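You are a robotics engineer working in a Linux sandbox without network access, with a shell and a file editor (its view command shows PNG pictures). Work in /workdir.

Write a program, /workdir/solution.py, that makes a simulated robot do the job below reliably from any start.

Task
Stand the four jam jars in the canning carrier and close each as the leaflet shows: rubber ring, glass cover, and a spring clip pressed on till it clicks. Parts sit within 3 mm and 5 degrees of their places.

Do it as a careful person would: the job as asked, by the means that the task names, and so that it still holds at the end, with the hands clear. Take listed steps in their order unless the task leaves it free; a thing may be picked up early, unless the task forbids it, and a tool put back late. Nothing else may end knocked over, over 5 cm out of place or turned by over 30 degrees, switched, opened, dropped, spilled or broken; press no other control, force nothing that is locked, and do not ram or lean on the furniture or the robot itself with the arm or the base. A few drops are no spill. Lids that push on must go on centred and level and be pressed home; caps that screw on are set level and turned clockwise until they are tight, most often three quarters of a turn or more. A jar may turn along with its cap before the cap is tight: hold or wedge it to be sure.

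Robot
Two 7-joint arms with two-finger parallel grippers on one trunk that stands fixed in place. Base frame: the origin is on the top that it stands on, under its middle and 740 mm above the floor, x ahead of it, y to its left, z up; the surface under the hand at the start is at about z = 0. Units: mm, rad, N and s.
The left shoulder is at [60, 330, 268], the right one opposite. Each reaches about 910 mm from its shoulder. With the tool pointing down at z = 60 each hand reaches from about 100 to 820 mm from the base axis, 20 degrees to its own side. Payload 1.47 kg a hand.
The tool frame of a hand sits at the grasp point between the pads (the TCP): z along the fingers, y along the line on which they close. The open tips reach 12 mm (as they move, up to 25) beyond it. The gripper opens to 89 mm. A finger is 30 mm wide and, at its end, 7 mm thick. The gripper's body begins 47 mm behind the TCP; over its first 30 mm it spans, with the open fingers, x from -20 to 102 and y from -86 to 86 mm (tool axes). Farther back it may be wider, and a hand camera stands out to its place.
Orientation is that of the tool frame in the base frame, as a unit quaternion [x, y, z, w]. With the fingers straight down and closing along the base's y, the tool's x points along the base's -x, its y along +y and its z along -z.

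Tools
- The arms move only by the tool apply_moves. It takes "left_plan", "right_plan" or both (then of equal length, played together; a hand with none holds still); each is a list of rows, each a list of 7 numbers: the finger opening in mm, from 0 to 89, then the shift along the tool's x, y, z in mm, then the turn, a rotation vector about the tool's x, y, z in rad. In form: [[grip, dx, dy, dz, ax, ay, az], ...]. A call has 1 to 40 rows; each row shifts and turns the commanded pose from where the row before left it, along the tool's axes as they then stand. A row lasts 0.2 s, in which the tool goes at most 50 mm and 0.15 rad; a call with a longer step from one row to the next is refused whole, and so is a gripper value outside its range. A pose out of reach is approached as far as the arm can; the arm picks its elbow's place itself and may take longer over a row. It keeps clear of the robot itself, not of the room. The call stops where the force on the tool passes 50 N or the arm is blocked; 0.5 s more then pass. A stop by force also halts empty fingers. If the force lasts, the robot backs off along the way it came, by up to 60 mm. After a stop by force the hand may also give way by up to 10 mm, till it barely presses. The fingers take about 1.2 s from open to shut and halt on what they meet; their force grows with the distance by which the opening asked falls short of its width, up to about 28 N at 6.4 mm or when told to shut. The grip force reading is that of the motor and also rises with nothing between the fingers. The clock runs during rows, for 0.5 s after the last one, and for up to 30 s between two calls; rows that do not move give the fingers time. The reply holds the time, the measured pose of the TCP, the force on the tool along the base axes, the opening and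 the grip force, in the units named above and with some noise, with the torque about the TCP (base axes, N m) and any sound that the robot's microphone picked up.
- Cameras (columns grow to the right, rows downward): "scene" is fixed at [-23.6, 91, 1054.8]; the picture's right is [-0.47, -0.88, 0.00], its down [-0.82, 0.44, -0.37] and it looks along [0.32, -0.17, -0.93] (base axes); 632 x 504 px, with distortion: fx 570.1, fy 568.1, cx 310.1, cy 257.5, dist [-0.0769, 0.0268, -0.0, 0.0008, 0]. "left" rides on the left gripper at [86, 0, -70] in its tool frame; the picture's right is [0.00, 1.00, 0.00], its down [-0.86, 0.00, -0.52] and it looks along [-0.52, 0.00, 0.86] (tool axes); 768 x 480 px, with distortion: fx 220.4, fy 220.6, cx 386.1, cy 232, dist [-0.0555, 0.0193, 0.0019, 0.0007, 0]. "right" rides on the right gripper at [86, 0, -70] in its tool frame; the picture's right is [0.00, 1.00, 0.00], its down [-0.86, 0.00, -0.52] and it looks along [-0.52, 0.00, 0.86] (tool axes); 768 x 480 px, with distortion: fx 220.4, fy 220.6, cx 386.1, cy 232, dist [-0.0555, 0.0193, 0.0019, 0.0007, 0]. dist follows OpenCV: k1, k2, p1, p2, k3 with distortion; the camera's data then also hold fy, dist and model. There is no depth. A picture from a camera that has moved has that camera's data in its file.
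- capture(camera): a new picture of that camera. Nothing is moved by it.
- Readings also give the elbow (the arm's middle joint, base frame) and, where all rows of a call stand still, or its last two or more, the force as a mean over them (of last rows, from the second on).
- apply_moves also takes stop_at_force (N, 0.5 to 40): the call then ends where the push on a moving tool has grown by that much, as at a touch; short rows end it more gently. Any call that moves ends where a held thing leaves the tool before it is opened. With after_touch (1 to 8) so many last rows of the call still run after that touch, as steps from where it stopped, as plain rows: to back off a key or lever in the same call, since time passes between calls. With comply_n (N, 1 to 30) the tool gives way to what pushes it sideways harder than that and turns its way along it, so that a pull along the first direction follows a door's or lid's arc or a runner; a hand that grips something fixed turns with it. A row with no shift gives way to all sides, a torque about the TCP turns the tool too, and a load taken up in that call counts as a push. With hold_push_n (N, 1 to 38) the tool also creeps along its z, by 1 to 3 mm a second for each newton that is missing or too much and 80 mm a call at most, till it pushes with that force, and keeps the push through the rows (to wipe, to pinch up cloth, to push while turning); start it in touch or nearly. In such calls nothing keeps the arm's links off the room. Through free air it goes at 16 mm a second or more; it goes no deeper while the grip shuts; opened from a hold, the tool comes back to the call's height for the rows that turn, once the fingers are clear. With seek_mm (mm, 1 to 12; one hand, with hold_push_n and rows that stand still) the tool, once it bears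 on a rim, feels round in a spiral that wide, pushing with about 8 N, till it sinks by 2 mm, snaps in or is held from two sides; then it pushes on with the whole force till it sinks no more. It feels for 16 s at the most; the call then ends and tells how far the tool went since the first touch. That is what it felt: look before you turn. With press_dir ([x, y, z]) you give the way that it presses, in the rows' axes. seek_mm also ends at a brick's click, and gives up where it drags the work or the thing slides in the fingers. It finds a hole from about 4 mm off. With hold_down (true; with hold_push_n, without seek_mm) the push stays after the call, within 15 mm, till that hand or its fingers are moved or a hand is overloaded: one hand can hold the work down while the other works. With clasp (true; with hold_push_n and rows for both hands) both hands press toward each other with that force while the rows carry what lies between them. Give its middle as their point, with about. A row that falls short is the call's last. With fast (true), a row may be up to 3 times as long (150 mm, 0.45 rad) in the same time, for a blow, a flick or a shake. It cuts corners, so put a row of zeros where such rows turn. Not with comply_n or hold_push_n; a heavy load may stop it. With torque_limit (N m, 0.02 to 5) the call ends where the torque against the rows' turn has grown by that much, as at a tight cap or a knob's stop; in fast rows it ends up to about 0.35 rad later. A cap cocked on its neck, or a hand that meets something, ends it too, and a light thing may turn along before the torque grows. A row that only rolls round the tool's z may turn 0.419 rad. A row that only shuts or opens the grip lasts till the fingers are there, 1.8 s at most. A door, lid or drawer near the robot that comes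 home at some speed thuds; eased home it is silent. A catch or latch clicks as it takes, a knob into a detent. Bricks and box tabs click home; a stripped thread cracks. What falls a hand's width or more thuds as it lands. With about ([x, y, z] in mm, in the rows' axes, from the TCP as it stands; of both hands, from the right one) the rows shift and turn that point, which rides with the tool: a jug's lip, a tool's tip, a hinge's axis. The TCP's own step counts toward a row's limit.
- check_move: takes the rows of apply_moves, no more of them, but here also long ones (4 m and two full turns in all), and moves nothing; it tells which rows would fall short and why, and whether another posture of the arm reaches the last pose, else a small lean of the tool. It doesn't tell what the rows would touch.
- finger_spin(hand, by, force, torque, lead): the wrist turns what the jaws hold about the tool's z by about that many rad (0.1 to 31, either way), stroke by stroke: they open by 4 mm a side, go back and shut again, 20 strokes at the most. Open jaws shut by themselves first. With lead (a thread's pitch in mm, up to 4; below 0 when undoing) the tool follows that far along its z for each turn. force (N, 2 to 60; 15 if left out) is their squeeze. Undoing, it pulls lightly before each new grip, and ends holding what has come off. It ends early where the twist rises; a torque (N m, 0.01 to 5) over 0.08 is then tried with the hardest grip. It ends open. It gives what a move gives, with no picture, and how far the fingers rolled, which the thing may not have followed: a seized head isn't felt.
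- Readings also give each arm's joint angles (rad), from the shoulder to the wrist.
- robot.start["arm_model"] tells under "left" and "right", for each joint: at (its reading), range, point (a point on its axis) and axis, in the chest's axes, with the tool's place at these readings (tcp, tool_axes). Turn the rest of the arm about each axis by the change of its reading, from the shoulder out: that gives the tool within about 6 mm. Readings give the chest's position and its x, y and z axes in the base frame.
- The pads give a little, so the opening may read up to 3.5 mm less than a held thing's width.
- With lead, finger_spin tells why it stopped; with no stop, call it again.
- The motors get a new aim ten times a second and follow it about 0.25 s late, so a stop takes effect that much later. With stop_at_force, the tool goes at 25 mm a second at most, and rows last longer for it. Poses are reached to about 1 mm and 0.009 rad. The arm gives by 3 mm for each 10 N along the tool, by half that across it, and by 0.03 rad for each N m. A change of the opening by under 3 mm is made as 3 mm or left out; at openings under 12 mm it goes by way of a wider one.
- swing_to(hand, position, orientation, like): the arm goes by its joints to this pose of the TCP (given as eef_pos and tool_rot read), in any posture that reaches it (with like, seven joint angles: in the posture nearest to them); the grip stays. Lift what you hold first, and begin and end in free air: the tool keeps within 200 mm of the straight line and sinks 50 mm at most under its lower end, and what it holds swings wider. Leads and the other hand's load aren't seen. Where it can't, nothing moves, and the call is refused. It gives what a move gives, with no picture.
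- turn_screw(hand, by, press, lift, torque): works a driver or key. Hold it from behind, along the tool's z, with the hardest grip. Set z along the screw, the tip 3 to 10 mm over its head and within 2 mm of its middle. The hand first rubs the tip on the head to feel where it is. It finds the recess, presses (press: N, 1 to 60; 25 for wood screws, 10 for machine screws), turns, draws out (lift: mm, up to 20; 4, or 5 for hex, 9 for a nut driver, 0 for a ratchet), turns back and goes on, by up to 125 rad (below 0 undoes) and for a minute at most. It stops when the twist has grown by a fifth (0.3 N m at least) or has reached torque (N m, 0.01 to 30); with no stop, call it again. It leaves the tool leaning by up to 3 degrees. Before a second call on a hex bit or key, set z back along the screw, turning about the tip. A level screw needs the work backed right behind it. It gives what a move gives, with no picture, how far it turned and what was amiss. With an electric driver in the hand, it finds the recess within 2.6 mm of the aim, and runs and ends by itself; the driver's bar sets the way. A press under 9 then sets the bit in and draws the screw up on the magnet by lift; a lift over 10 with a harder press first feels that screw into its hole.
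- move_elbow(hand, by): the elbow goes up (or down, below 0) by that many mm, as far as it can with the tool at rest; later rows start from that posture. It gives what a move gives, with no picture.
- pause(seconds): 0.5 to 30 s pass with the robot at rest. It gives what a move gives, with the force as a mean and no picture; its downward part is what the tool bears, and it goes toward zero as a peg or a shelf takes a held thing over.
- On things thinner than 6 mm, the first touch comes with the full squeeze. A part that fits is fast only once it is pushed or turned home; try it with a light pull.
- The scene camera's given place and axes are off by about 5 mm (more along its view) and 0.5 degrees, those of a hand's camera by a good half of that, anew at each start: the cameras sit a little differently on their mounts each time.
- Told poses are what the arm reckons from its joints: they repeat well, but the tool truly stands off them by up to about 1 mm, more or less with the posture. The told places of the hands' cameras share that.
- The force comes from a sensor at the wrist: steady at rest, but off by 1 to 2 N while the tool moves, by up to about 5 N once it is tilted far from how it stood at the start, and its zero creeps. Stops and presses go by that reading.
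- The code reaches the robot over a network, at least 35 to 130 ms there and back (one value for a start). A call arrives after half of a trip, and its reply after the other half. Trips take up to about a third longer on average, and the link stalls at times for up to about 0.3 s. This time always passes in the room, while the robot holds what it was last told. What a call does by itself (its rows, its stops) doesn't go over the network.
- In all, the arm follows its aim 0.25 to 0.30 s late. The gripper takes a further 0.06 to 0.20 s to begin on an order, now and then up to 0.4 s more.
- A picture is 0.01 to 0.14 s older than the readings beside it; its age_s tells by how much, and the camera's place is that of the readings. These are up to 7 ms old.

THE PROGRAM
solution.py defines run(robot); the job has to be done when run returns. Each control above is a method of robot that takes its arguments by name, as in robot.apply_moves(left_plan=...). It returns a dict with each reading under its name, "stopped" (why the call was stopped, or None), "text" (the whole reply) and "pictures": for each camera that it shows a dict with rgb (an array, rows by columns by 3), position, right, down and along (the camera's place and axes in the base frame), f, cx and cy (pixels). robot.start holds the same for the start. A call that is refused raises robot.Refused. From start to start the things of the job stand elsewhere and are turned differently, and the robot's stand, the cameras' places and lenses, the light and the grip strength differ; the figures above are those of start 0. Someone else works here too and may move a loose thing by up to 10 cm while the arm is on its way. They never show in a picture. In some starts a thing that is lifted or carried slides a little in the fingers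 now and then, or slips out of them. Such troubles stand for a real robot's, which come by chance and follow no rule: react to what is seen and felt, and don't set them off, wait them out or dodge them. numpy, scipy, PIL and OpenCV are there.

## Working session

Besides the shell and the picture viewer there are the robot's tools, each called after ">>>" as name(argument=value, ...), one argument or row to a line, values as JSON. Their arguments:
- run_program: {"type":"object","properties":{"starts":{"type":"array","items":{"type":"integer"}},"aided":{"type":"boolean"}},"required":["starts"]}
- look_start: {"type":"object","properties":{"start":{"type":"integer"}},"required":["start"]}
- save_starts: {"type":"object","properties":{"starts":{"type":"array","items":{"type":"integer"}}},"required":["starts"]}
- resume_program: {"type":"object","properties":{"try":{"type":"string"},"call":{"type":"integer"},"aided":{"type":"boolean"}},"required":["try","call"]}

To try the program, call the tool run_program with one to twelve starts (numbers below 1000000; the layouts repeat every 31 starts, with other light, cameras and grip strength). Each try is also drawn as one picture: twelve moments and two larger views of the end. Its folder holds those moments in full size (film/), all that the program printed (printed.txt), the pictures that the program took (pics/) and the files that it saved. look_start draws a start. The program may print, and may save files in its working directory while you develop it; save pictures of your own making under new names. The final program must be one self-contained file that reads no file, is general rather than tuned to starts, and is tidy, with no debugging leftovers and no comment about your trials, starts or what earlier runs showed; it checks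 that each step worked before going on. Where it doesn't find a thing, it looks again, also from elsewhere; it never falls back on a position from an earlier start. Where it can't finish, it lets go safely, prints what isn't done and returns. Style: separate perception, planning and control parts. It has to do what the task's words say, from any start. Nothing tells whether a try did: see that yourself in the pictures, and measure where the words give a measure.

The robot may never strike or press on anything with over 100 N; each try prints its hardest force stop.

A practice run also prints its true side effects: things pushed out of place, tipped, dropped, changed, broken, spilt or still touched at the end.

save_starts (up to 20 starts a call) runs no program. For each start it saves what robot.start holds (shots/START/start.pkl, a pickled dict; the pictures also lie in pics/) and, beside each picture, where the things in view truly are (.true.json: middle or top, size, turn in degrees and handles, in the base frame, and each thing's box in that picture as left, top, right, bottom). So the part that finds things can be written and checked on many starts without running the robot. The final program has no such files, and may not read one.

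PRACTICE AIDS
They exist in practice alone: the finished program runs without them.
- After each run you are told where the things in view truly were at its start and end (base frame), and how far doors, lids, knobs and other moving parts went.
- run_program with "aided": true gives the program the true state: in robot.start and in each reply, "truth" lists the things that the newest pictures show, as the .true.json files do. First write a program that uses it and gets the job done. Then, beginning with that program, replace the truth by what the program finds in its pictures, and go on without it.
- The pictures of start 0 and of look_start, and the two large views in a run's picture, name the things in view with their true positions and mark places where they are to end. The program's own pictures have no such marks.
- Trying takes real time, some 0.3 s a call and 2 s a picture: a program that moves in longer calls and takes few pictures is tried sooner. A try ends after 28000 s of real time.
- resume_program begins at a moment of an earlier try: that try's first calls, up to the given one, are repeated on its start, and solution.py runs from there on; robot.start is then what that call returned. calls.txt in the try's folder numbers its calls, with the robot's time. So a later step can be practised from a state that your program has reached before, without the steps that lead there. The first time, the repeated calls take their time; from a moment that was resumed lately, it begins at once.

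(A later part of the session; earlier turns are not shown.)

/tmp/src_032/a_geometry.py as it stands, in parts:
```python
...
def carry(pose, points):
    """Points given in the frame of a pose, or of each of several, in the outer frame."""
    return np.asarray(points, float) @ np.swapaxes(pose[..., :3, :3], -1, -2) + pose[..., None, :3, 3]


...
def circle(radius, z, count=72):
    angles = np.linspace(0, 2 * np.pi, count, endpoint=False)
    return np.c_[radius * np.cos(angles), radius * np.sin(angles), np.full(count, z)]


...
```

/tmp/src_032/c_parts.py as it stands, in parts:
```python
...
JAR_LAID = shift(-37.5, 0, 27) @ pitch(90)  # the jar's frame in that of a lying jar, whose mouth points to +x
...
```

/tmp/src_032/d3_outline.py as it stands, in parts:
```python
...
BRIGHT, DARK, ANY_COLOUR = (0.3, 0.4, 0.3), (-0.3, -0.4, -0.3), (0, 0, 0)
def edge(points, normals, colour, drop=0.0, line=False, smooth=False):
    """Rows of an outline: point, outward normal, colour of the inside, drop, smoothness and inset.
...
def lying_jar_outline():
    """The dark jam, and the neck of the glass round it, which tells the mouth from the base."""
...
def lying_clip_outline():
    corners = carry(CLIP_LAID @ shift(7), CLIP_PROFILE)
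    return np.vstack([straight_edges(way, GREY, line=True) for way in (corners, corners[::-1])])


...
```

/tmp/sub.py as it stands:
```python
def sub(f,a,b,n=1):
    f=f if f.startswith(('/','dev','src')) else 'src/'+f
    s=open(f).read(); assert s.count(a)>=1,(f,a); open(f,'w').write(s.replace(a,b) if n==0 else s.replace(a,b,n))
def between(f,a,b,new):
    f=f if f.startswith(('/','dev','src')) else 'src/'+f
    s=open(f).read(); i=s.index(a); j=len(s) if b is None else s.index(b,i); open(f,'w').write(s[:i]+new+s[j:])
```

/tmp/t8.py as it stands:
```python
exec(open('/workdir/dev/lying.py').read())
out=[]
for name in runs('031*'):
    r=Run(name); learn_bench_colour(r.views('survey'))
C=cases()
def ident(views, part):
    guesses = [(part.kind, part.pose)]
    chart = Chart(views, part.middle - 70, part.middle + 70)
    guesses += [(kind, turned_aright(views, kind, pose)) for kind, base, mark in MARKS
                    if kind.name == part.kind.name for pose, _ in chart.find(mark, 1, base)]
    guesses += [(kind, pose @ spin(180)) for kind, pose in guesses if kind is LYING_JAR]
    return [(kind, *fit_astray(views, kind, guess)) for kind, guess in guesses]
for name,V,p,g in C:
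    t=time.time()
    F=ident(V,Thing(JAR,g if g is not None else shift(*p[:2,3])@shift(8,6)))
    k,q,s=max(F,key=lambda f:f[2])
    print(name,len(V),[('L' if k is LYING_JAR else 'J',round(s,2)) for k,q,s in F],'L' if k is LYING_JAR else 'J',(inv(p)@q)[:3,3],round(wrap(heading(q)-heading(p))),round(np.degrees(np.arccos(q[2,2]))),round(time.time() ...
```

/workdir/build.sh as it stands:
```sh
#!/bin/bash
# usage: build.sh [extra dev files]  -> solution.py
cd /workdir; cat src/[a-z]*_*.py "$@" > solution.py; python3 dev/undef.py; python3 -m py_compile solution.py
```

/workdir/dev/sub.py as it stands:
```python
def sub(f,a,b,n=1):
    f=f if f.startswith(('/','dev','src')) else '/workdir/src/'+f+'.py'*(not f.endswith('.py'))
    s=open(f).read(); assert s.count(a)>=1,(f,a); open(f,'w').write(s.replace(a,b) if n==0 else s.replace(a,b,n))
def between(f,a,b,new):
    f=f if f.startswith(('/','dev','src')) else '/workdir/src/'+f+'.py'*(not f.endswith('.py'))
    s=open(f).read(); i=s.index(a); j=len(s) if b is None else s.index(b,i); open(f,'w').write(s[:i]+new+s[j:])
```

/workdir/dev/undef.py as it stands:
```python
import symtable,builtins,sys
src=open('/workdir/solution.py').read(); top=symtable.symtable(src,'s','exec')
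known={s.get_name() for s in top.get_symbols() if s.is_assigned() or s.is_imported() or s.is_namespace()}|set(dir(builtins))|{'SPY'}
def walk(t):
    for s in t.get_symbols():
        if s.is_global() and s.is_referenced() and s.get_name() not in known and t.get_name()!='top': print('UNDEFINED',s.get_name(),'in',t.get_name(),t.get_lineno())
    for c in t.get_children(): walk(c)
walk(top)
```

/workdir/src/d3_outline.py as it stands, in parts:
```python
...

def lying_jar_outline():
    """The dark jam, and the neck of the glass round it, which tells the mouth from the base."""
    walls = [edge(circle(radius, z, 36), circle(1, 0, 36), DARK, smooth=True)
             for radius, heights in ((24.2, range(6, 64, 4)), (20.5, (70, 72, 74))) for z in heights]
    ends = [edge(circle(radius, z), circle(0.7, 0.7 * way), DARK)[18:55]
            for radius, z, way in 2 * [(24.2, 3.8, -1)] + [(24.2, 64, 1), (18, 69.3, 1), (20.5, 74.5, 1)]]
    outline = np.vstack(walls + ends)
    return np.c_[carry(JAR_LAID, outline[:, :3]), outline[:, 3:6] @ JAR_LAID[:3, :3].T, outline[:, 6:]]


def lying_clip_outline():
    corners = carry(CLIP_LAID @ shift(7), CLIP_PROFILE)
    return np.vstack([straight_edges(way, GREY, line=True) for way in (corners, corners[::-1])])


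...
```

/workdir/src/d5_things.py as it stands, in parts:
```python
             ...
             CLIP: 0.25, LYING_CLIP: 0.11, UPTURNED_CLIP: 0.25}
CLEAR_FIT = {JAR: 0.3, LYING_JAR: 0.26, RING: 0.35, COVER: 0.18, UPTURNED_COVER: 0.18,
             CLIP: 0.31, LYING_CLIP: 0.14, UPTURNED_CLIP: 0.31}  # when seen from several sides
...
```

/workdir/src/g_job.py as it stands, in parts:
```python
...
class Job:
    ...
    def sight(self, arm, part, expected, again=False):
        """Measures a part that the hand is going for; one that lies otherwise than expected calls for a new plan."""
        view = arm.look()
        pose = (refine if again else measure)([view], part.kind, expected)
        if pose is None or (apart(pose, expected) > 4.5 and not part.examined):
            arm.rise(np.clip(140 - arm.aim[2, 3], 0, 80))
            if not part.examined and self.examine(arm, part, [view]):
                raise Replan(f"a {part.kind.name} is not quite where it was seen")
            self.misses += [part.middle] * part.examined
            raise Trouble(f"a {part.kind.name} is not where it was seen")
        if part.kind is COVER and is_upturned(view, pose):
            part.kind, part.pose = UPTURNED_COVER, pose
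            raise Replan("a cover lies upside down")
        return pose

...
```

```bash
cd /workdir; python3 - <<'EOF'
exec(open('/workdir/dev/sub.py').read())
between('d3_outline','def lying_jar_outline():','def lying_clip_outline():','''def lying_jar_outline():
    """The dark jam, and the neck of the glass round it, which tells the mouth from the base."""
    def rim(radius, z, slope, count=72):
        normals = circle(np.cos(np.radians(slope)), np.sin(np.radians(slope)), count)
        return edge(circle(radius, z, count), normals, DARK, smooth=True)

    walls = [rim(24.2, z, 0, 36) for z in range(6, 64, 4)] + [rim(20.5, z, 0, 36) for z in (70, 72, 74)]
    corners = 2 * [(24.2, 3.8, -1)] + [(24.2, 64, 1), (18, 69.3, 1), (20.5, 74.5, 1)]
    ends = [rim(radius, z, way * slope) for radius, z, way in corners for slope in range(10, 91, 10)]
    outline = np.vstack(walls + ends)
    return np.c_[carry(JAR_LAID, outline[:, :3]), outline[:, 3:6] @ JAR_LAID[:3, :3].T, outline[:, 6:]]


''')
sub('d5_things','LYING_JAR: 0.26,','LYING_JAR: 0.24,')
sub('g_job','''        pose = (refine if again else measure)([view], part.kind, expected)
''','''        pose = (refine if again and part.examined else measure)([view], part.kind, expected)
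''')
EOF
./build.sh; sed -i 's/^    k,q,s=max(F.*/    F.sort(key=lambda f:-f[2]); k,q,s=next((f for f in F if f[2]>CLEAR_FIT[f[0]]),(None,p,0))/; s/,round(np.degrees(np.arccos(q\[2,2\])))//' /tmp/t8.py; time python3 /tmp/t8.py
```

```text
170:92 3 [('J', 0.29), ('J', 0.29), ('L', 0.28), ('L', 0.24)] L [1.16 0.65 0.  ] -7 34.2
170:129 3 [('L', 0.33), ('J', 0.24), ('L', 0.22), ('J', 0.18)] L [-0.51  1.18  0.  ] -5 38.3
170:166 3 [('L', 0.32), ('J', 0.29), ('J', 0.28), ('L', 0.25)] L [1.31 1.36 0.  ] -3 39.6
170:229 4 [('L', 0.34), ('J', 0.25), ('L', 0.23), ('J', 0.22)] L [-0.5  -0.81  0.  ] -5 46.8
170:248 4 [('L', 0.31), ('J', 0.27), ('J', 0.27), ('L', 0.25)] L [0.9  1.58 0.  ] -3 54.5
170:264 4 [('J', 0.27), ('J', 0.26), ('L', 0.25), ('L', 0.24)] L [ 0.96 -0.46  0.  ] -7 54.6
171:92 3 [('L', 0.36), ('L', 0.3), ('J', 0.28), ('J', 0.27)] L [1.33 0.57 0.  ] -3 40.0
171:127 3 [('L', 0.36), ('J', 0.28), ('J', 0.27), ('L', 0.27)] L [-3.23 -0.42  0.  ] 0 42.1
171:165 3 [('L', 0.33), ('L', 0.31), ('J', 0.24), ('J', 0.24)] L [ 0.75 -1.17  0.  ] -4 39.9
171:237 4 [('L', 0.34), ('J', 0.28), ('J', 0.28), ('L', 0.27)] L [-3.01 -0.59  0.  ] 1 48.1
171:253 4 [('L', 0.3), ('J', 0.26), ('L', 0.25), ('J', 0.25)] L [-0.53  1.1   0.  ] -7 57.2
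171:271 4 [('L', 0.35), ('L', 0.27), ('J', 0.24), ('J', 0.24)] L [ 1.5 -0.4  0. ] -4 56.9
Still running in the background as job /tmp/bash_jobs.1000/085eeed7b7b6 (pid 4943).
```

```bash
cd /workdir; kill -- -$(cat /tmp/bash_jobs.1000/085eeed7b7b6/pid); python3 - <<'EOF'
exec(open('/workdir/dev/sub.py').read())
between('d3_outline','    def rim(radius, z, slope, count=72):','    corners = 2 *','''    def rim(radius, z, slope=0):
        normals = circle(np.cos(np.radians(slope)), np.sin(np.radians(slope)), 36)
        return edge(circle(radius, z, 36), normals, DARK, smooth=True)

    walls = [rim(24.2, z) for z in range(8, 64, 7)] + [rim(20.5, z) for z in (71, 73.5)]
''')
EOF
sed -i "s/^'a':.*//; s/^'b':.*//" /tmp/t13.py; time python3 /tmp/t13.py; sed -i 's/in C:/in C[0:12:2]+C[5:6]+C[12:18:2]:/' /tmp/t8.py; timeout 400 python3 /tmp/t8.py
```

```text
35
old hover score [0.24 0.25 0.26 0.32] err x [1.9 2.  2.2 2.6 4.4] y 4.1
old score 0.256 0.334 margin [0.01 0.03 0.05 0.05 0.05 0.06 0.06 0.07 0.07 0.07 0.09 0.1  0.1  0.1  0.11 0.11 0.12 0.12 0.13 0.14] err 3.3
170:92 3 [('J', 0.29), ('J', 0.29), ('L', 0.28), ('L', 0.25)] L [1.08 0.55 0.  ] -7 17.4
170:166 3 [('L', 0.32), ('J', 0.29), ('J', 0.28), ('L', 0.25)] L [1.27 0.62 0.  ] -3 19.2
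170:248 4 [('L', 0.31), ('J', 0.27), ('J', 0.27), ('L', 0.25)] L [0.94 1.26 0.  ] -3 24.5
171:92 3 [('L', 0.36), ('L', 0.3), ('J', 0.28), ('J', 0.27)] L [1.32 0.57 0.  ] -3 15.4
171:165 3 [('L', 0.33), ('L', 0.32), ('J', 0.24), ('J', 0.24)] L [ 0.7  -0.99  0.  ] -5 17.2
171:253 4 [('L', 0.3), ('J', 0.26), ('L', 0.25), ('J', 0.25)] L [-0.6   1.26  0.  ] -7 24.6
170:264 4 [('J', 0.27), ('J', 0.26), ('L', 0.25), ('L', 0.24)] L [1.11 0.33 0.  ] -7 25.7
172:92 3 [('L', 0.35), ('J', 0.27), ('J', 0.27), ('L', 0.22)] L [-0.22 -0.17  0.  ] 2 14.5
172:163 3 [('L', 0.31), ('J', 0.3), ('J', 0.3), ('L', 0.27)] L [0.89 0.95 0.  ] 9 17.1
172:245 4 [('L', 0.36), ('J', 0.26), ('J', 0.26), ('L', 0.25)] L [-0.24  0.09  0.  ] -5 21.6
real	0m48.044s
user	0m38.792s
sys	0m4.411s
```

```bash
cd /workdir; ./build.sh; python3 dev/lint.py; grep -c '.\{121,\}' solution.py; rm -rf /tmp/src_034; cp -r src /tmp/src_034; md5sum solution.py
```

```text
unused run
0
eb83e83604fad6c7e0b2648df2871b89  solution.py
```

>>> run_program(
  starts=[206,207,208,209,210,211,212,213,214,215,216,217],
)

```text
start 206: the program ran to its end; ended at 3244 s after 2483 calls; force stops 0; side effects: none; picture: runs/034_start206/film.png
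truly, at the start (base frame, mm): canning carrier middle [271.0, -209.0, 33.0], turned 5.0 degrees; fresh jam jar middle [206.0, 212.0, 38.0], turned 13.0 degrees; rubber sealing ring middle [281.0, -464.0, 17.0], turned -89.0 degrees; glass cover middle [435.0, -185.0, 6.0], turned -27.0 degrees; fresh jam jar middle [71.0, -149.0, 38.0], turned -75.0 degrees; rubber sealing ring middle [280.0, -545.0, 17.0], turned -90.0 degrees; glass cover middle [308.0, 77.0, 6.0], turned -139.0 degrees; fresh jam jar middle [592.0, 20.0, 38.0], turned -72.0 degrees; rubber sealing ring middle [370.0, -455.0, 17.0], turned -90.0 degrees; glass cover middle [337.0, -372.0, 6.0], turned 126.0 degrees; fresh jam jar middle [454.0, -44.0, 38.0], turned 17.0 degrees; rubber sealing ring middle [370.0, -545.0, 17.0], turned -90.0 degrees; glass cover middle [442.0, 149.0, 6.0], turned -107.0 degrees; spring clip middle [127.0, -671.0, 7.0], turned -16.0 degrees; spring clip middle [372.0, -700.0, 7.0], turned 151.0 degrees; spring clip middle [533.0, -260.0, 7.0], turned 126.0 degrees
truly, at the end (base frame, mm): canning carrier middle [271.0, -209.0, 33.0], turned 5.0 degrees; fresh jam jar middle [316.0, -249.0, 43.0], turned -42.0 degrees; rubber sealing ring middle [311.0, -168.0, 75.0], turned 5.0 degrees; glass cover middle [435.0, -185.0, 6.0], turned -27.0 degrees; fresh jam jar middle [225.0, -171.0, 43.0], turned -117.0 degrees; rubber sealing ring middle [280.0, -545.0, 17.0], turned -90.0 degrees; glass cover middle [308.0, 77.0, 6.0], turned -139.0 degrees; fresh jam jar middle [231.0, -256.0, 43.0], turned -82.0 degrees; rubber sealing ring middle [371.0, -459.0, 17.0], turned -90.0 degrees; glass cover middle [337.0, -372.0, 6.0], turned 126.0 degrees; fresh jam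 jar middle [310.0, -163.0, 43.0], turned 9.0 degrees; rubber sealing ring middle [370.0, -545.0, 17.0], turned -90.0 degrees; glass cover middle [442.0, 149.0, 6.0], turned -107.0 degrees; spring clip middle [127.0, -671.0, 7.0], turned -16.0 degrees; spring clip middle [372.0, -700.0, 7.0], turned 151.0 degrees; spring clip middle [533.0, -260.0, 7.0], turned 126.0 degrees
Not done, because no jar was found that can be brought to its place. Not in place: 1 of the jars, 3 of the rings, 4 of the covers, 4 of the clips.

start 207: the program ran to its end; ended at 1050 s after 851 calls; force stops 0; side effects: none; picture: runs/034_start207/film.png
truly, at the start (base frame, mm): canning carrier middle [271.0, -4.0, 33.0], turned -18.0 degrees; fresh jam jar middle [434.0, 203.0, 38.0], turned 29.0 degrees; rubber sealing ring middle [287.0, -264.0, 17.0], turned -98.0 degrees; glass cover middle [440.0, 429.0, 6.0], turned -9.0 degrees; fresh jam jar middle [534.0, 249.0, 38.0], turned -76.0 degrees; rubber sealing ring middle [288.0, -344.0, 17.0], turned -90.0 degrees; glass cover middle [230.0, 165.0, 6.0], turned 2.0 degrees; fresh jam jar middle [527.0, 140.0, 38.0], turned 112.0 degrees; rubber sealing ring middle [370.0, -255.0, 17.0], turned -90.0 degrees; glass cover middle [298.0, 284.0, 6.0], turned -86.0 degrees; fresh jam jar middle [494.0, -206.0, 38.0], turned -159.0 degrees; rubber sealing ring middle [370.0, -330.0, 17.0], turned -86.0 degrees; glass cover middle [215.0, 326.0, 6.0], turned -164.0 degrees; spring clip middle [492.0, -507.0, 7.0], turned 83.0 degrees; spring clip middle [500.0, -342.0, 7.0], turned -164.0 degrees; spring clip middle [303.0, -448.0, 7.0], turned -17.0 degrees
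truly, at the end (base frame, mm): canning carrier middle [271.0, -4.0, 33.0], turned -18.0 degrees; fresh jam jar middle [325.0, 23.0, 43.0], turned -5.0 degrees; rubber sealing ring middle [219.0, -28.0, 75.0], turned 162.0 degrees; glass cover middle [217.0, -33.0, 82.0], turned -87.0 degrees; fresh jam jar middle [217.0, -32.0, 43.0], turned -124.0 degrees; rubber sealing ring middle [244.0, 54.0, 75.0], turned 162.0 degrees; glass cover middle [325.0, 24.0, 82.0], turned -17.0 degrees; fresh jam jar middle [298.0, -59.0, 43.0], turned 150.0 degrees; rubber sealing ring middle [300.0, -54.0, 75.0], turned 161.0 degrees; glass cover middle [242.0, 50.0, 82.0], turned -135.0 degrees; fresh jam jar middle [243.0, 50.0, 43.0], turned -87.0 degrees; rubber sealing ring middle [327.0, 27.0, 75.0], turned 161.0 degrees; glass cover middle [297.0, -59.0, 82.0], turned 177.0 degrees; spring clip middle [298.0, -59.0, 82.0], turned -18.0 degrees; spring clip middle [217.0, -32.0, 82.0], turned -18.0 degrees; spring clip middle [325.0, 23.0, 82.0], turned -19.0 degrees

start 208: the program ran to its end; ended at 1162 s after 938 calls; force stops 0; side effects: none; picture: runs/034_start208/film.png
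truly, at the start (base frame, mm): canning carrier middle [165.0, -156.0, 33.0], turned 169.0 degrees; fresh jam jar middle [355.0, -181.0, 38.0], turned -14.0 degrees; rubber sealing ring middle [280.0, -455.0, 17.0], turned -90.0 degrees; glass cover middle [446.0, 168.0, 6.0], turned -96.0 degrees; fresh jam jar middle [212.0, 108.0, 38.0], turned -60.0 degrees; rubber sealing ring middle [285.0, -534.0, 17.0], turned -92.0 degrees; glass cover middle [531.0, -38.0, 6.0], turned 58.0 degrees; fresh jam jar middle [483.0, -140.0, 38.0], turned 73.0 degrees; rubber sealing ring middle [370.0, -455.0, 17.0], turned -90.0 degrees; glass cover middle [542.0, -372.0, 6.0], turned -67.0 degrees; fresh jam jar middle [440.0, -51.0, 38.0], turned -6.0 degrees; rubber sealing ring middle [370.0, -545.0, 17.0], turned -90.0 degrees; glass cover middle [374.0, 49.0, 6.0], turned -100.0 degrees; spring clip middle [85.0, -505.0, 7.0], turned 4.0 degrees; spring clip middle [210.0, -763.0, 7.0], turned 24.0 degrees; spring clip middle [193.0, -597.0, 7.0], turned -38.0 degrees
truly, at the end (base frame, mm): canning carrier middle [165.0, -156.0, 33.0], turned 169.0 degrees; fresh jam jar middle [215.0, -122.0, 43.0], turned -24.0 degrees; rubber sealing ring middle [129.0, -110.0, 75.0], turned -10.0 degrees; glass cover middle [199.0, -206.0, 82.0], turned -122.0 degrees; fresh jam jar middle [115.0, -190.0, 43.0], turned 22.0 degrees; rubber sealing ring middle [198.0, -211.0, 75.0], turned -11.0 degrees; glass cover middle [130.0, -105.0, 82.0], turned 62.0 degrees; fresh jam jar middle [199.0, -206.0, 43.0], turned 167.0 degrees; rubber sealing ring middle [214.0, -127.0, 75.0], turned -11.0 degrees; glass cover middle [116.0, -190.0, 82.0], turned 42.0 degrees; fresh jam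 jar middle [130.0, -106.0, 43.0], turned 14.0 degrees; rubber sealing ring middle [114.0, -196.0, 75.0], turned -10.0 degrees; glass cover middle [215.0, -122.0, 82.0], turned -111.0 degrees; spring clip middle [115.0, -190.0, 82.0], turned -11.0 degrees; spring clip middle [199.0, -206.0, 82.0], turned 170.0 degrees; spring clip middle [130.0, -106.0, 82.0], turned -11.0 degrees

start 209: the program ran to its end; ended at 2455 s after 1602 calls; force stops 0; side effects: none; picture: runs/034_start209/film.png
truly, at the start (base frame, mm): canning carrier middle [167.0, 156.0, 33.0], turned 92.0 degrees; fresh jam jar middle [293.0, 494.0, 38.0], turned -104.0 degrees; rubber sealing ring middle [289.0, -58.0, 17.0], turned -94.0 degrees; glass cover middle [458.0, 172.0, 6.0], turned 101.0 degrees; fresh jam jar middle [314.0, 329.0, 38.0], turned -169.0 degrees; rubber sealing ring middle [285.0, -142.0, 17.0], turned -90.0 degrees; glass cover middle [162.0, 608.0, 6.0], turned -79.0 degrees; fresh jam jar middle [404.0, 352.0, 38.0], turned 106.0 degrees; rubber sealing ring middle [370.0, -55.0, 17.0], turned -90.0 degrees; glass cover middle [569.0, 111.0, 6.0], turned -177.0 degrees; fresh jam jar middle [509.0, 415.0, 38.0], turned 43.0 degrees; rubber sealing ring middle [370.0, -145.0, 17.0], turned -90.0 degrees; glass cover middle [486.0, 530.0, 6.0], turned 87.0 degrees; spring clip middle [94.0, -84.0, 7.0], turned -7.0 degrees; spring clip middle [441.0, -281.0, 7.0], turned -13.0 degrees; spring clip middle [524.0, 27.0, 7.0], turned -83.0 degrees
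truly, at the end (base frame, mm): canning carrier middle [167.0, 156.0, 33.0], turned 92.0 degrees; fresh jam jar middle [123.0, 197.0, 43.0], turned -123.0 degrees; rubber sealing ring middle [132.0, 111.0, 75.0], turned 92.0 degrees; glass cover middle [458.0, 172.0, 6.0], turned 101.0 degrees; fresh jam jar middle [212.0, 116.0, 43.0], turned 115.0 degrees; rubber sealing ring middle [126.0, 194.0, 75.0], turned 57.0 degrees; glass cover middle [162.0, 608.0, 6.0], turned -79.0 degrees; fresh jam jar middle [127.0, 111.0, 43.0], turned 62.0 degrees; rubber sealing ring middle [215.0, 201.0, 75.0], turned 92.0 degrees; glass cover middle [569.0, 111.0, 6.0], turned -177.0 degrees; fresh jam jar middle [210.0, 201.0, 43.0], turned 106.0 degrees; rubber sealing ring middle [128.0, 197.0, 78.0], turned 90.0 degrees; glass cover middle [486.0, 530.0, 6.0], turned 87.0 degrees; spring clip middle [94.0, -84.0, 7.0], turned -7.0 degrees; spring clip middle [441.0, -281.0, 7.0], turned -13.0 degrees; spring clip middle [524.0, 27.0, 7.0], turned -83.0 degrees
Not done, because no ring was found that can be brought to its place. Not in place: 1 of the rings, 4 of the covers, 4 of the clips.

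start 210: the program ran to its end; ended at 1214 s after 938 calls; force stops 0; side effects: none; picture: runs/034_start210/film.png
truly, at the start (base frame, mm): canning carrier middle [222.0, 49.0, 33.0], turned 93.0 degrees; fresh jam jar middle [264.0, 527.0, 38.0], turned 71.0 degrees; rubber sealing ring middle [284.0, -162.0, 17.0], turned -86.0 degrees; glass cover middle [544.0, 210.0, 6.0], turned -102.0 degrees; fresh jam jar middle [326.0, 427.0, 38.0], turned 162.0 degrees; rubber sealing ring middle [280.0, -245.0, 17.0], turned -90.0 degrees; glass cover middle [200.0, 324.0, 6.0], turned -85.0 degrees; fresh jam jar middle [545.0, 343.0, 38.0], turned -176.0 degrees; rubber sealing ring middle [370.0, -166.0, 17.0], turned -91.0 degrees; glass cover middle [497.0, 89.0, 6.0], turned -33.0 degrees; fresh jam jar middle [403.0, 224.0, 38.0], turned -133.0 degrees; rubber sealing ring middle [370.0, -245.0, 17.0], turned -90.0 degrees; glass cover middle [330.0, 333.0, 6.0], turned -120.0 degrees; spring clip middle [514.0, -188.0, 7.0], turned 160.0 degrees; spring clip middle [521.0, -321.0, 7.0], turned -130.0 degrees; spring clip middle [442.0, -366.0, 7.0], turned 91.0 degrees
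truly, at the end (base frame, mm): canning carrier middle [223.0, 49.0, 33.0], turned 93.0 degrees; fresh jam jar middle [181.0, 5.0, 43.0], turned -45.0 degrees; rubber sealing ring middle [172.0, 91.0, 75.0], turned -88.0 degrees; glass cover middle [182.0, 6.0, 82.0], turned -98.0 degrees; fresh jam jar middle [266.0, 9.0, 43.0], turned 15.0 degrees; rubber sealing ring middle [261.0, 9.0, 75.0], turned -87.0 degrees; glass cover middle [176.0, 90.0, 82.0], turned -67.0 degrees; fresh jam jar middle [264.0, 95.0, 43.0], turned 142.0 degrees; rubber sealing ring middle [177.0, 5.0, 75.0], turned -87.0 degrees; glass cover middle [265.0, 9.0, 82.0], turned -34.0 degrees; fresh jam jar middle [177.0, 91.0, 43.0], turned 109.0 degrees; rubber sealing ring middle [259.0, 95.0, 75.0], turned -87.0 degrees; glass cover middle [264.0, 95.0, 82.0], turned -162.0 degrees; spring clip middle [264.0, 95.0, 82.0], turned -87.0 degrees; spring clip middle [266.0, 9.0, 82.0], turned -87.0 degrees; spring clip middle [181.0, 5.0, 82.0], turned -87.0 degrees

start 211: the program ran to its end; ended at 1488 s after 1093 calls; force stops 0; side effects: none; picture: runs/034_start211/film.png
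truly, at the start (base frame, mm): canning carrier middle [269.0, -36.0, 33.0], turned -5.0 degrees; fresh jam jar middle [129.0, 211.0, 38.0], turned 28.0 degrees; rubber sealing ring middle [280.0, -255.0, 17.0], turned -90.0 degrees; glass cover middle [514.0, 39.0, 6.0], turned 76.0 degrees; fresh jam jar middle [237.0, 182.0, 38.0], turned -179.0 degrees; rubber sealing ring middle [280.0, -345.0, 17.0], turned -90.0 degrees; glass cover middle [540.0, 303.0, 6.0], turned -149.0 degrees; fresh jam jar middle [373.0, 145.0, 38.0], turned 13.0 degrees; rubber sealing ring middle [370.0, -255.0, 17.0], turned -90.0 degrees; glass cover middle [485.0, -68.0, 6.0], turned -62.0 degrees; fresh jam jar middle [504.0, 175.0, 38.0], turned 81.0 degrees; rubber sealing ring middle [370.0, -332.0, 17.0], turned -90.0 degrees; glass cover middle [350.0, 463.0, 6.0], turned 147.0 degrees; spring clip middle [200.0, -514.0, 7.0], turned 130.0 degrees; spring clip middle [211.0, -428.0, 7.0], turned -150.0 degrees; spring clip middle [363.0, -456.0, 7.0], turned 33.0 degrees
truly, at the end (base frame, mm): canning carrier middle [269.0, -35.0, 33.0], turned -5.0 degrees; fresh jam jar middle [230.0, 12.0, 43.0], turned 98.0 degrees; rubber sealing ring middle [230.0, 7.0, 75.0], turned -5.0 degrees; glass cover middle [307.0, -82.0, 82.0], turned 71.0 degrees; fresh jam jar middle [308.0, -82.0, 43.0], turned 145.0 degrees; rubber sealing ring middle [316.0, -1.0, 75.0], turned -5.0 degrees; glass cover middle [316.0, 3.0, 82.0], turned 160.0 degrees; fresh jam jar middle [221.0, -75.0, 43.0], turned -22.0 degrees; rubber sealing ring middle [307.0, -88.0, 75.0], turned -5.0 degrees; glass cover middle [231.0, 13.0, 82.0], turned -52.0 degrees; fresh jam jar middle [316.0,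 3.0, 43.0], turned 46.0 degrees; glass cover middle [220.0, -75.0, 82.0], turned 73.0 degrees; spring clip middle [230.0, 12.0, 82.0], turned -5.0 degrees; spring clip middle [316.0, 3.0, 82.0], turned -5.0 degrees; spring clip middle [308.0, -82.0, 82.0], turned 175.0 degrees; spring clip middle [221.0, -75.0, 82.0], turned 175.0 degrees

start 212: the program ran to its end; ended at 1164 s after 880 calls; force stops 0; side effects: none; picture: runs/034_start212/film.png
truly, at the start (base frame, mm): canning carrier middle [253.0, 141.0, 33.0], turned 148.0 degrees; fresh jam jar middle [124.0, 461.0, 38.0], turned -42.0 degrees; rubber sealing ring middle [279.0, -66.0, 17.0], turned -88.0 degrees; glass cover middle [500.0, 220.0, 6.0], turned 58.0 degrees; fresh jam jar middle [318.0, 604.0, 38.0], turned 96.0 degrees; rubber sealing ring middle [280.0, -145.0, 17.0], turned -90.0 degrees; glass cover middle [173.0, 588.0, 6.0], turned 126.0 degrees; fresh jam jar middle [363.0, 444.0, 38.0], turned -35.0 degrees; rubber sealing ring middle [370.0, -55.0, 17.0], turned -90.0 degrees; glass cover middle [251.0, 380.0, 6.0], turned -111.0 degrees; fresh jam jar middle [481.0, 103.0, 38.0], turned 36.0 degrees; rubber sealing ring middle [370.0, -145.0, 17.0], turned -90.0 degrees; glass cover middle [499.0, 382.0, 6.0], turned 26.0 degrees; spring clip middle [464.0, 12.0, 7.0], turned -124.0 degrees; spring clip middle [425.0, -282.0, 7.0], turned 59.0 degrees; spring clip middle [133.0, -55.0, 7.0], turned 23.0 degrees
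truly, at the end (base frame, mm): canning carrier middle [253.0, 141.0, 33.0], turned 147.0 degrees; fresh jam jar middle [241.0, 200.0, 43.0], turned -134.0 degrees; rubber sealing ring middle [239.0, 195.0, 75.0], turned -32.0 degrees; glass cover middle [314.0, 154.0, 82.0], turned -5.0 degrees; fresh jam jar middle [313.0, 154.0, 43.0], turned 20.0 degrees; rubber sealing ring middle [265.0, 77.0, 75.0], turned -32.0 degrees; glass cover middle [242.0, 201.0, 82.0], turned 78.0 degrees; fresh jam jar middle [267.0, 81.0, 43.0], turned -35.0 degrees; rubber sealing ring middle [311.0, 149.0, 75.0], turned -32.0 degrees; glass cover middle [268.0, 81.0, 82.0], turned -23.0 degrees; fresh jam jar middle [194.0, 129.0, 43.0], turned 5.0 degrees; rubber sealing ring middle [192.0, 125.0, 75.0], turned -32.0 degrees; glass cover middle [194.0, 128.0, 82.0], turned -51.0 degrees; spring clip middle [267.0, 81.0, 82.0], turned 147.0 degrees; spring clip middle [194.0, 129.0, 82.0], turned 147.0 degrees; spring clip middle [313.0, 154.0, 82.0], turned 148.0 degrees

start 213: the program ran to its end; ended at 1300 s after 999 calls; force stops 0; side effects: none; picture: runs/034_start213/film.png
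truly, at the start (base frame, mm): canning carrier middle [190.0, -19.0, 33.0], turned 86.0 degrees; fresh jam jar middle [569.0, 363.0, 38.0], turned -126.0 degrees; rubber sealing ring middle [285.0, -206.0, 17.0], turned -96.0 degrees; glass cover middle [205.0, 177.0, 6.0], turned -80.0 degrees; fresh jam jar middle [414.0, 309.0, 38.0], turned -125.0 degrees; rubber sealing ring middle [290.0, -285.0, 17.0], turned -91.0 degrees; glass cover middle [308.0, 285.0, 6.0], turned 6.0 degrees; fresh jam jar middle [383.0, 89.0, 38.0], turned -157.0 degrees; rubber sealing ring middle [370.0, -205.0, 17.0], turned -90.0 degrees; glass cover middle [570.0, 256.0, 6.0], turned 97.0 degrees; fresh jam jar middle [514.0, 130.0, 38.0], turned 142.0 degrees; rubber sealing ring middle [370.0, -295.0, 17.0], turned -90.0 degrees; glass cover middle [177.0, 338.0, 6.0], turned 91.0 degrees; spring clip middle [274.0, -488.0, 7.0], turned 150.0 degrees; spring clip middle [387.0, -498.0, 7.0], turned -96.0 degrees; spring clip middle [490.0, -336.0, 7.0], turned 127.0 degrees
truly, at the end (base frame, mm): canning carrier middle [190.0, -19.0, 33.0], turned 86.0 degrees; fresh jam jar middle [237.0, 21.0, 43.0], turned 170.0 degrees; rubber sealing ring middle [148.0, -59.0, 75.0], turned 86.0 degrees; glass cover middle [228.0, -64.0, 82.0], turned -114.0 degrees; fresh jam jar middle [143.0, -58.0, 43.0], turned 156.0 degrees; rubber sealing ring middle [234.0, -65.0, 75.0], turned 86.0 degrees; glass cover middle [143.0, -59.0, 82.0], turned -30.0 degrees; fresh jam jar middle [229.0, -65.0, 43.0], turned 96.0 degrees; rubber sealing ring middle [156.0, 26.0, 75.0], turned 86.0 degrees; glass cover middle [151.0, 27.0, 82.0], turned -40.0 degrees; fresh jam jar middle [151.0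, 27.0, 43.0], turned 31.0 degrees; rubber sealing ring middle [242.0, 21.0, 75.0], turned 87.0 degrees; glass cover middle [237.0, 21.0, 82.0], turned -49.0 degrees; spring clip middle [237.0, 21.0, 82.0], turned -94.0 degrees; spring clip middle [143.0, -58.0, 82.0], turned -95.0 degrees; spring clip middle [151.0, 27.0, 82.0], turned -94.0 degrees

start 214: the program ran to its end; ended at 1317 s after 988 calls; force stops 0; side effects: none; picture: runs/034_start214/film.png
truly, at the start (base frame, mm): canning carrier middle [331.0, 40.0, 33.0], turned -179.0 degrees; fresh jam jar middle [265.0, 487.0, 38.0], turned 145.0 degrees; rubber sealing ring middle [279.0, -157.0, 17.0], turned -88.0 degrees; glass cover middle [174.0, 199.0, 6.0], turned -30.0 degrees; fresh jam jar middle [529.0, 197.0, 38.0], turned -42.0 degrees; rubber sealing ring middle [285.0, -244.0, 17.0], turned -94.0 degrees; glass cover middle [444.0, 426.0, 6.0], turned -116.0 degrees; fresh jam jar middle [457.0, 327.0, 38.0], turned 54.0 degrees; rubber sealing ring middle [370.0, -155.0, 17.0], turned -90.0 degrees; glass cover middle [375.0, 206.0, 6.0], turned 0.0 degrees; fresh jam jar middle [280.0, 233.0, 38.0], turned -36.0 degrees; rubber sealing ring middle [370.0, -245.0, 17.0], turned -90.0 degrees; glass cover middle [300.0, 348.0, 6.0], turned 66.0 degrees; spring clip middle [106.0, -42.0, 7.0], turned -165.0 degrees; spring clip middle [193.0, -423.0, 7.0], turned -1.0 degrees; spring clip middle [503.0, 100.0, 7.0], turned 98.0 degrees
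truly, at the end (base frame, mm): canning carrier middle [331.0, 41.0, 33.0], turned -179.0 degrees; fresh jam jar middle [374.0, 84.0, 43.0], turned 75.0 degrees; rubber sealing ring middle [287.0, 87.0, 75.0], turned -179.0 degrees; glass cover middle [286.0, 82.0, 82.0], turned -58.0 degrees; fresh jam jar middle [287.0, 82.0, 43.0], turned -127.0 degrees; rubber sealing ring middle [288.0, 0.0, 75.0], turned -179.0 degrees; glass cover middle [288.0, -4.0, 82.0], turned -175.0 degrees; fresh jam jar middle [289.0, -4.0, 43.0], turned -5.0 degrees; rubber sealing ring middle [374.0, 89.0, 75.0], turned -178.0 degrees; glass cover middle [374.0, 84.0, 82.0], turned -12.0 degrees; fresh jam jar middle [375.0, -1.0, 43.0], turned -140.0 degrees; rubber sealing ring middle [376.0, 4.0, 75.0], turned -180.0 degrees; glass cover middle [376.0, 0.0, 82.0], turned 23.0 degrees; spring clip middle [375.0, -1.0, 82.0], turned -179.0 degrees; spring clip middle [374.0, 84.0, 82.0], turned 1.0 degrees; spring clip middle [287.0, 82.0, 82.0], turned 1.0 degrees

start 215: the program ran to its end; ended at 1093 s after 835 calls; force stops 0; side effects: none; picture: runs/034_start215/film.png
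truly, at the start (base frame, mm): canning carrier middle [211.0, 51.0, 33.0], turned -9.0 degrees; fresh jam jar middle [495.0, 422.0, 38.0], turned -7.0 degrees; rubber sealing ring middle [290.0, -168.0, 17.0], turned -88.0 degrees; glass cover middle [203.0, 296.0, 6.0], turned 150.0 degrees; fresh jam jar middle [224.0, 531.0, 38.0], turned -53.0 degrees; rubber sealing ring middle [280.0, -245.0, 17.0], turned -90.0 degrees; glass cover middle [317.0, 512.0, 6.0], turned 122.0 degrees; fresh jam jar middle [452.0, 103.0, 38.0], turned 162.0 degrees; rubber sealing ring middle [370.0, -155.0, 17.0], turned -90.0 degrees; glass cover middle [535.0, -56.0, 6.0], turned -55.0 degrees; fresh jam jar middle [448.0, 330.0, 38.0], turned -175.0 degrees; rubber sealing ring middle [370.0, -246.0, 17.0], turned -90.0 degrees; glass cover middle [332.0, 401.0, 6.0], turned -166.0 degrees; spring clip middle [522.0, -234.0, 7.0], turned 49.0 degrees; spring clip middle [400.0, -42.0, 7.0], turned 126.0 degrees; spring clip middle [295.0, -417.0, 7.0], turned -21.0 degrees
truly, at the end (base frame, mm): canning carrier middle [210.0, 52.0, 33.0], turned -9.0 degrees; fresh jam jar middle [174.0, 102.0, 43.0], turned -168.0 degrees; rubber sealing ring middle [247.0, 9.0, 75.0], turned 170.0 degrees; glass cover middle [174.0, 101.0, 82.0], turned 154.0 degrees; fresh jam jar middle [246.0, 3.0, 43.0], turned 118.0 degrees; rubber sealing ring middle [260.0, 93.0, 75.0], turned 171.0 degrees; glass cover middle [246.0, 4.0, 82.0], turned 38.0 degrees; fresh jam jar middle [161.0, 17.0, 43.0], turned 153.0 degrees; rubber sealing ring middle [161.0, 22.0, 75.0], turned 171.0 degrees; glass cover middle [258.0, 88.0, 82.0], turned -64.0 degrees; fresh jam jar middle [259.0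, 88.0, 43.0], turned 131.0 degrees; rubber sealing ring middle [175.0, 106.0, 75.0], turned 171.0 degrees; glass cover middle [160.0, 17.0, 82.0], turned 125.0 degrees; spring clip middle [161.0, 17.0, 82.0], turned 171.0 degrees; spring clip middle [174.0, 102.0, 82.0], turned 169.0 degrees; spring clip middle [259.0, 88.0, 82.0], turned 171.0 degrees

start 216: the program ran to its end; ended at 1344 s after 1038 calls; force stops 0; side effects: none; picture: runs/034_start216/film.png
truly, at the start (base frame, mm): canning carrier middle [239.0, -79.0, 33.0], turned -95.0 degrees; fresh jam jar middle [86.0, 125.0, 38.0], turned -164.0 degrees; rubber sealing ring middle [186.0, -261.0, 17.0], turned -96.0 degrees; glass cover middle [446.0, 201.0, 6.0], turned -40.0 degrees; fresh jam jar middle [416.0, 332.0, 38.0], turned -85.0 degrees; rubber sealing ring middle [180.0, -345.0, 17.0], turned -90.0 degrees; glass cover middle [234.0, 233.0, 6.0], turned 121.0 degrees; fresh jam jar middle [204.0, 139.0, 38.0], turned 29.0 degrees; rubber sealing ring middle [270.0, -255.0, 17.0], turned -90.0 degrees; glass cover middle [410.0, 22.0, 6.0], turned 43.0 degrees; fresh jam jar middle [-8.0, 161.0, 38.0], turned -137.0 degrees; rubber sealing ring middle [271.0, -338.0, 17.0], turned -87.0 degrees; glass cover middle [339.0, 154.0, 6.0], turned -140.0 degrees; spring clip middle [470.0, -243.0, 7.0], turned -84.0 degrees; spring clip middle [449.0, -108.0, 7.0], turned 144.0 degrees; spring clip middle [468.0, -378.0, 7.0], turned -92.0 degrees
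truly, at the end (base frame, mm): canning carrier middle [239.0, -79.0, 33.0], turned -95.0 degrees; fresh jam jar middle [278.0, -125.0, 43.0], turned 87.0 degrees; rubber sealing ring middle [195.0, -31.0, 75.0], turned -95.0 degrees; glass cover middle [288.0, -39.0, 82.0], turned -73.0 degrees; fresh jam jar middle [287.0, -40.0, 43.0], turned -148.0 degrees; rubber sealing ring middle [187.0, -116.0, 75.0], turned -94.0 degrees; glass cover middle [193.0, -116.0, 82.0], turned 91.0 degrees; fresh jam jar middle [192.0, -116.0, 43.0], turned -6.0 degrees; rubber sealing ring middle [273.0, -124.0, 75.0], turned -95.0 degrees; glass cover middle [201.0, -31.0, 82.0], turned 38.0 degrees; fresh jam jar middle [201.0, -31.0, 43.0], turned 52.0 degrees; rubber sealing ring middle [282.0, -40.0, 75.0], turned -94.0 degrees; glass cover middle [279.0, -125.0, 82.0], turned -160.0 degrees; spring clip middle [278.0, -125.0, 82.0], turned -94.0 degrees; spring clip middle [201.0, -31.0, 82.0], turned -95.0 degrees; spring clip middle [287.0, -40.0, 82.0], turned -93.0 degrees

start 217: the program ran to its end; ended at 1372 s after 1026 calls; force stops 0; side effects: none; picture: runs/034_start217/film.png
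truly, at the start (base frame, mm): canning carrier middle [243.0, -74.0, 33.0], turned -159.0 degrees; fresh jam jar middle [265.0, 118.0, 38.0], turned 5.0 degrees; rubber sealing ring middle [283.0, -255.0, 17.0], turned -89.0 degrees; glass cover middle [437.0, 281.0, 6.0], turned -44.0 degrees; fresh jam jar middle [274.0, 322.0, 38.0], turned -41.0 degrees; rubber sealing ring middle [280.0, -345.0, 17.0], turned -90.0 degrees; glass cover middle [427.0, 92.0, 6.0], turned 97.0 degrees; fresh jam jar middle [309.0, 222.0, 38.0], turned -119.0 degrees; rubber sealing ring middle [370.0, -255.0, 17.0], turned -90.0 degrees; glass cover middle [413.0, 176.0, 6.0], turned -179.0 degrees; fresh jam jar middle [511.0, -142.0, 38.0], turned 75.0 degrees; rubber sealing ring middle [370.0, -345.0, 17.0], turned -90.0 degrees; glass cover middle [445.0, -19.0, 6.0], turned -130.0 degrees; spring clip middle [232.0, -527.0, 7.0], turned 44.0 degrees; spring clip middle [168.0, -359.0, 7.0], turned -150.0 degrees; spring clip middle [508.0, -380.0, 7.0], turned 129.0 degrees
truly, at the end (base frame, mm): canning carrier middle [243.0, -74.0, 33.0], turned -159.0 degrees; fresh jam jar middle [298.0, -100.0, 43.0], turned -63.0 degrees; rubber sealing ring middle [217.0, -126.0, 75.0], turned -159.0 degrees; glass cover middle [219.0, -132.0, 82.0], turned -53.0 degrees; fresh jam jar middle [188.0, -50.0, 43.0], turned -50.0 degrees; rubber sealing ring middle [186.0, -46.0, 75.0], turned -159.0 degrees; glass cover middle [188.0, -51.0, 82.0], turned 58.0 degrees; fresh jam jar middle [269.0, -19.0, 43.0], turned -128.0 degrees; rubber sealing ring middle [296.0, -95.0, 75.0], turned -159.0 degrees; glass cover middle [270.0, -20.0, 82.0], turned -173.0 degrees; fresh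 jam jar middle [218.0, -131.0, 43.0], turned 81.0 degrees; rubber sealing ring middle [267.0, -14.0, 75.0], turned -160.0 degrees; glass cover middle [298.0, -100.0, 82.0], turned 161.0 degrees; spring clip middle [269.0, -19.0, 82.0], turned 20.0 degrees; spring clip middle [298.0, -100.0, 82.0], turned -159.0 degrees; spring clip middle [218.0, -131.0, 82.0], turned 21.0 degrees
```

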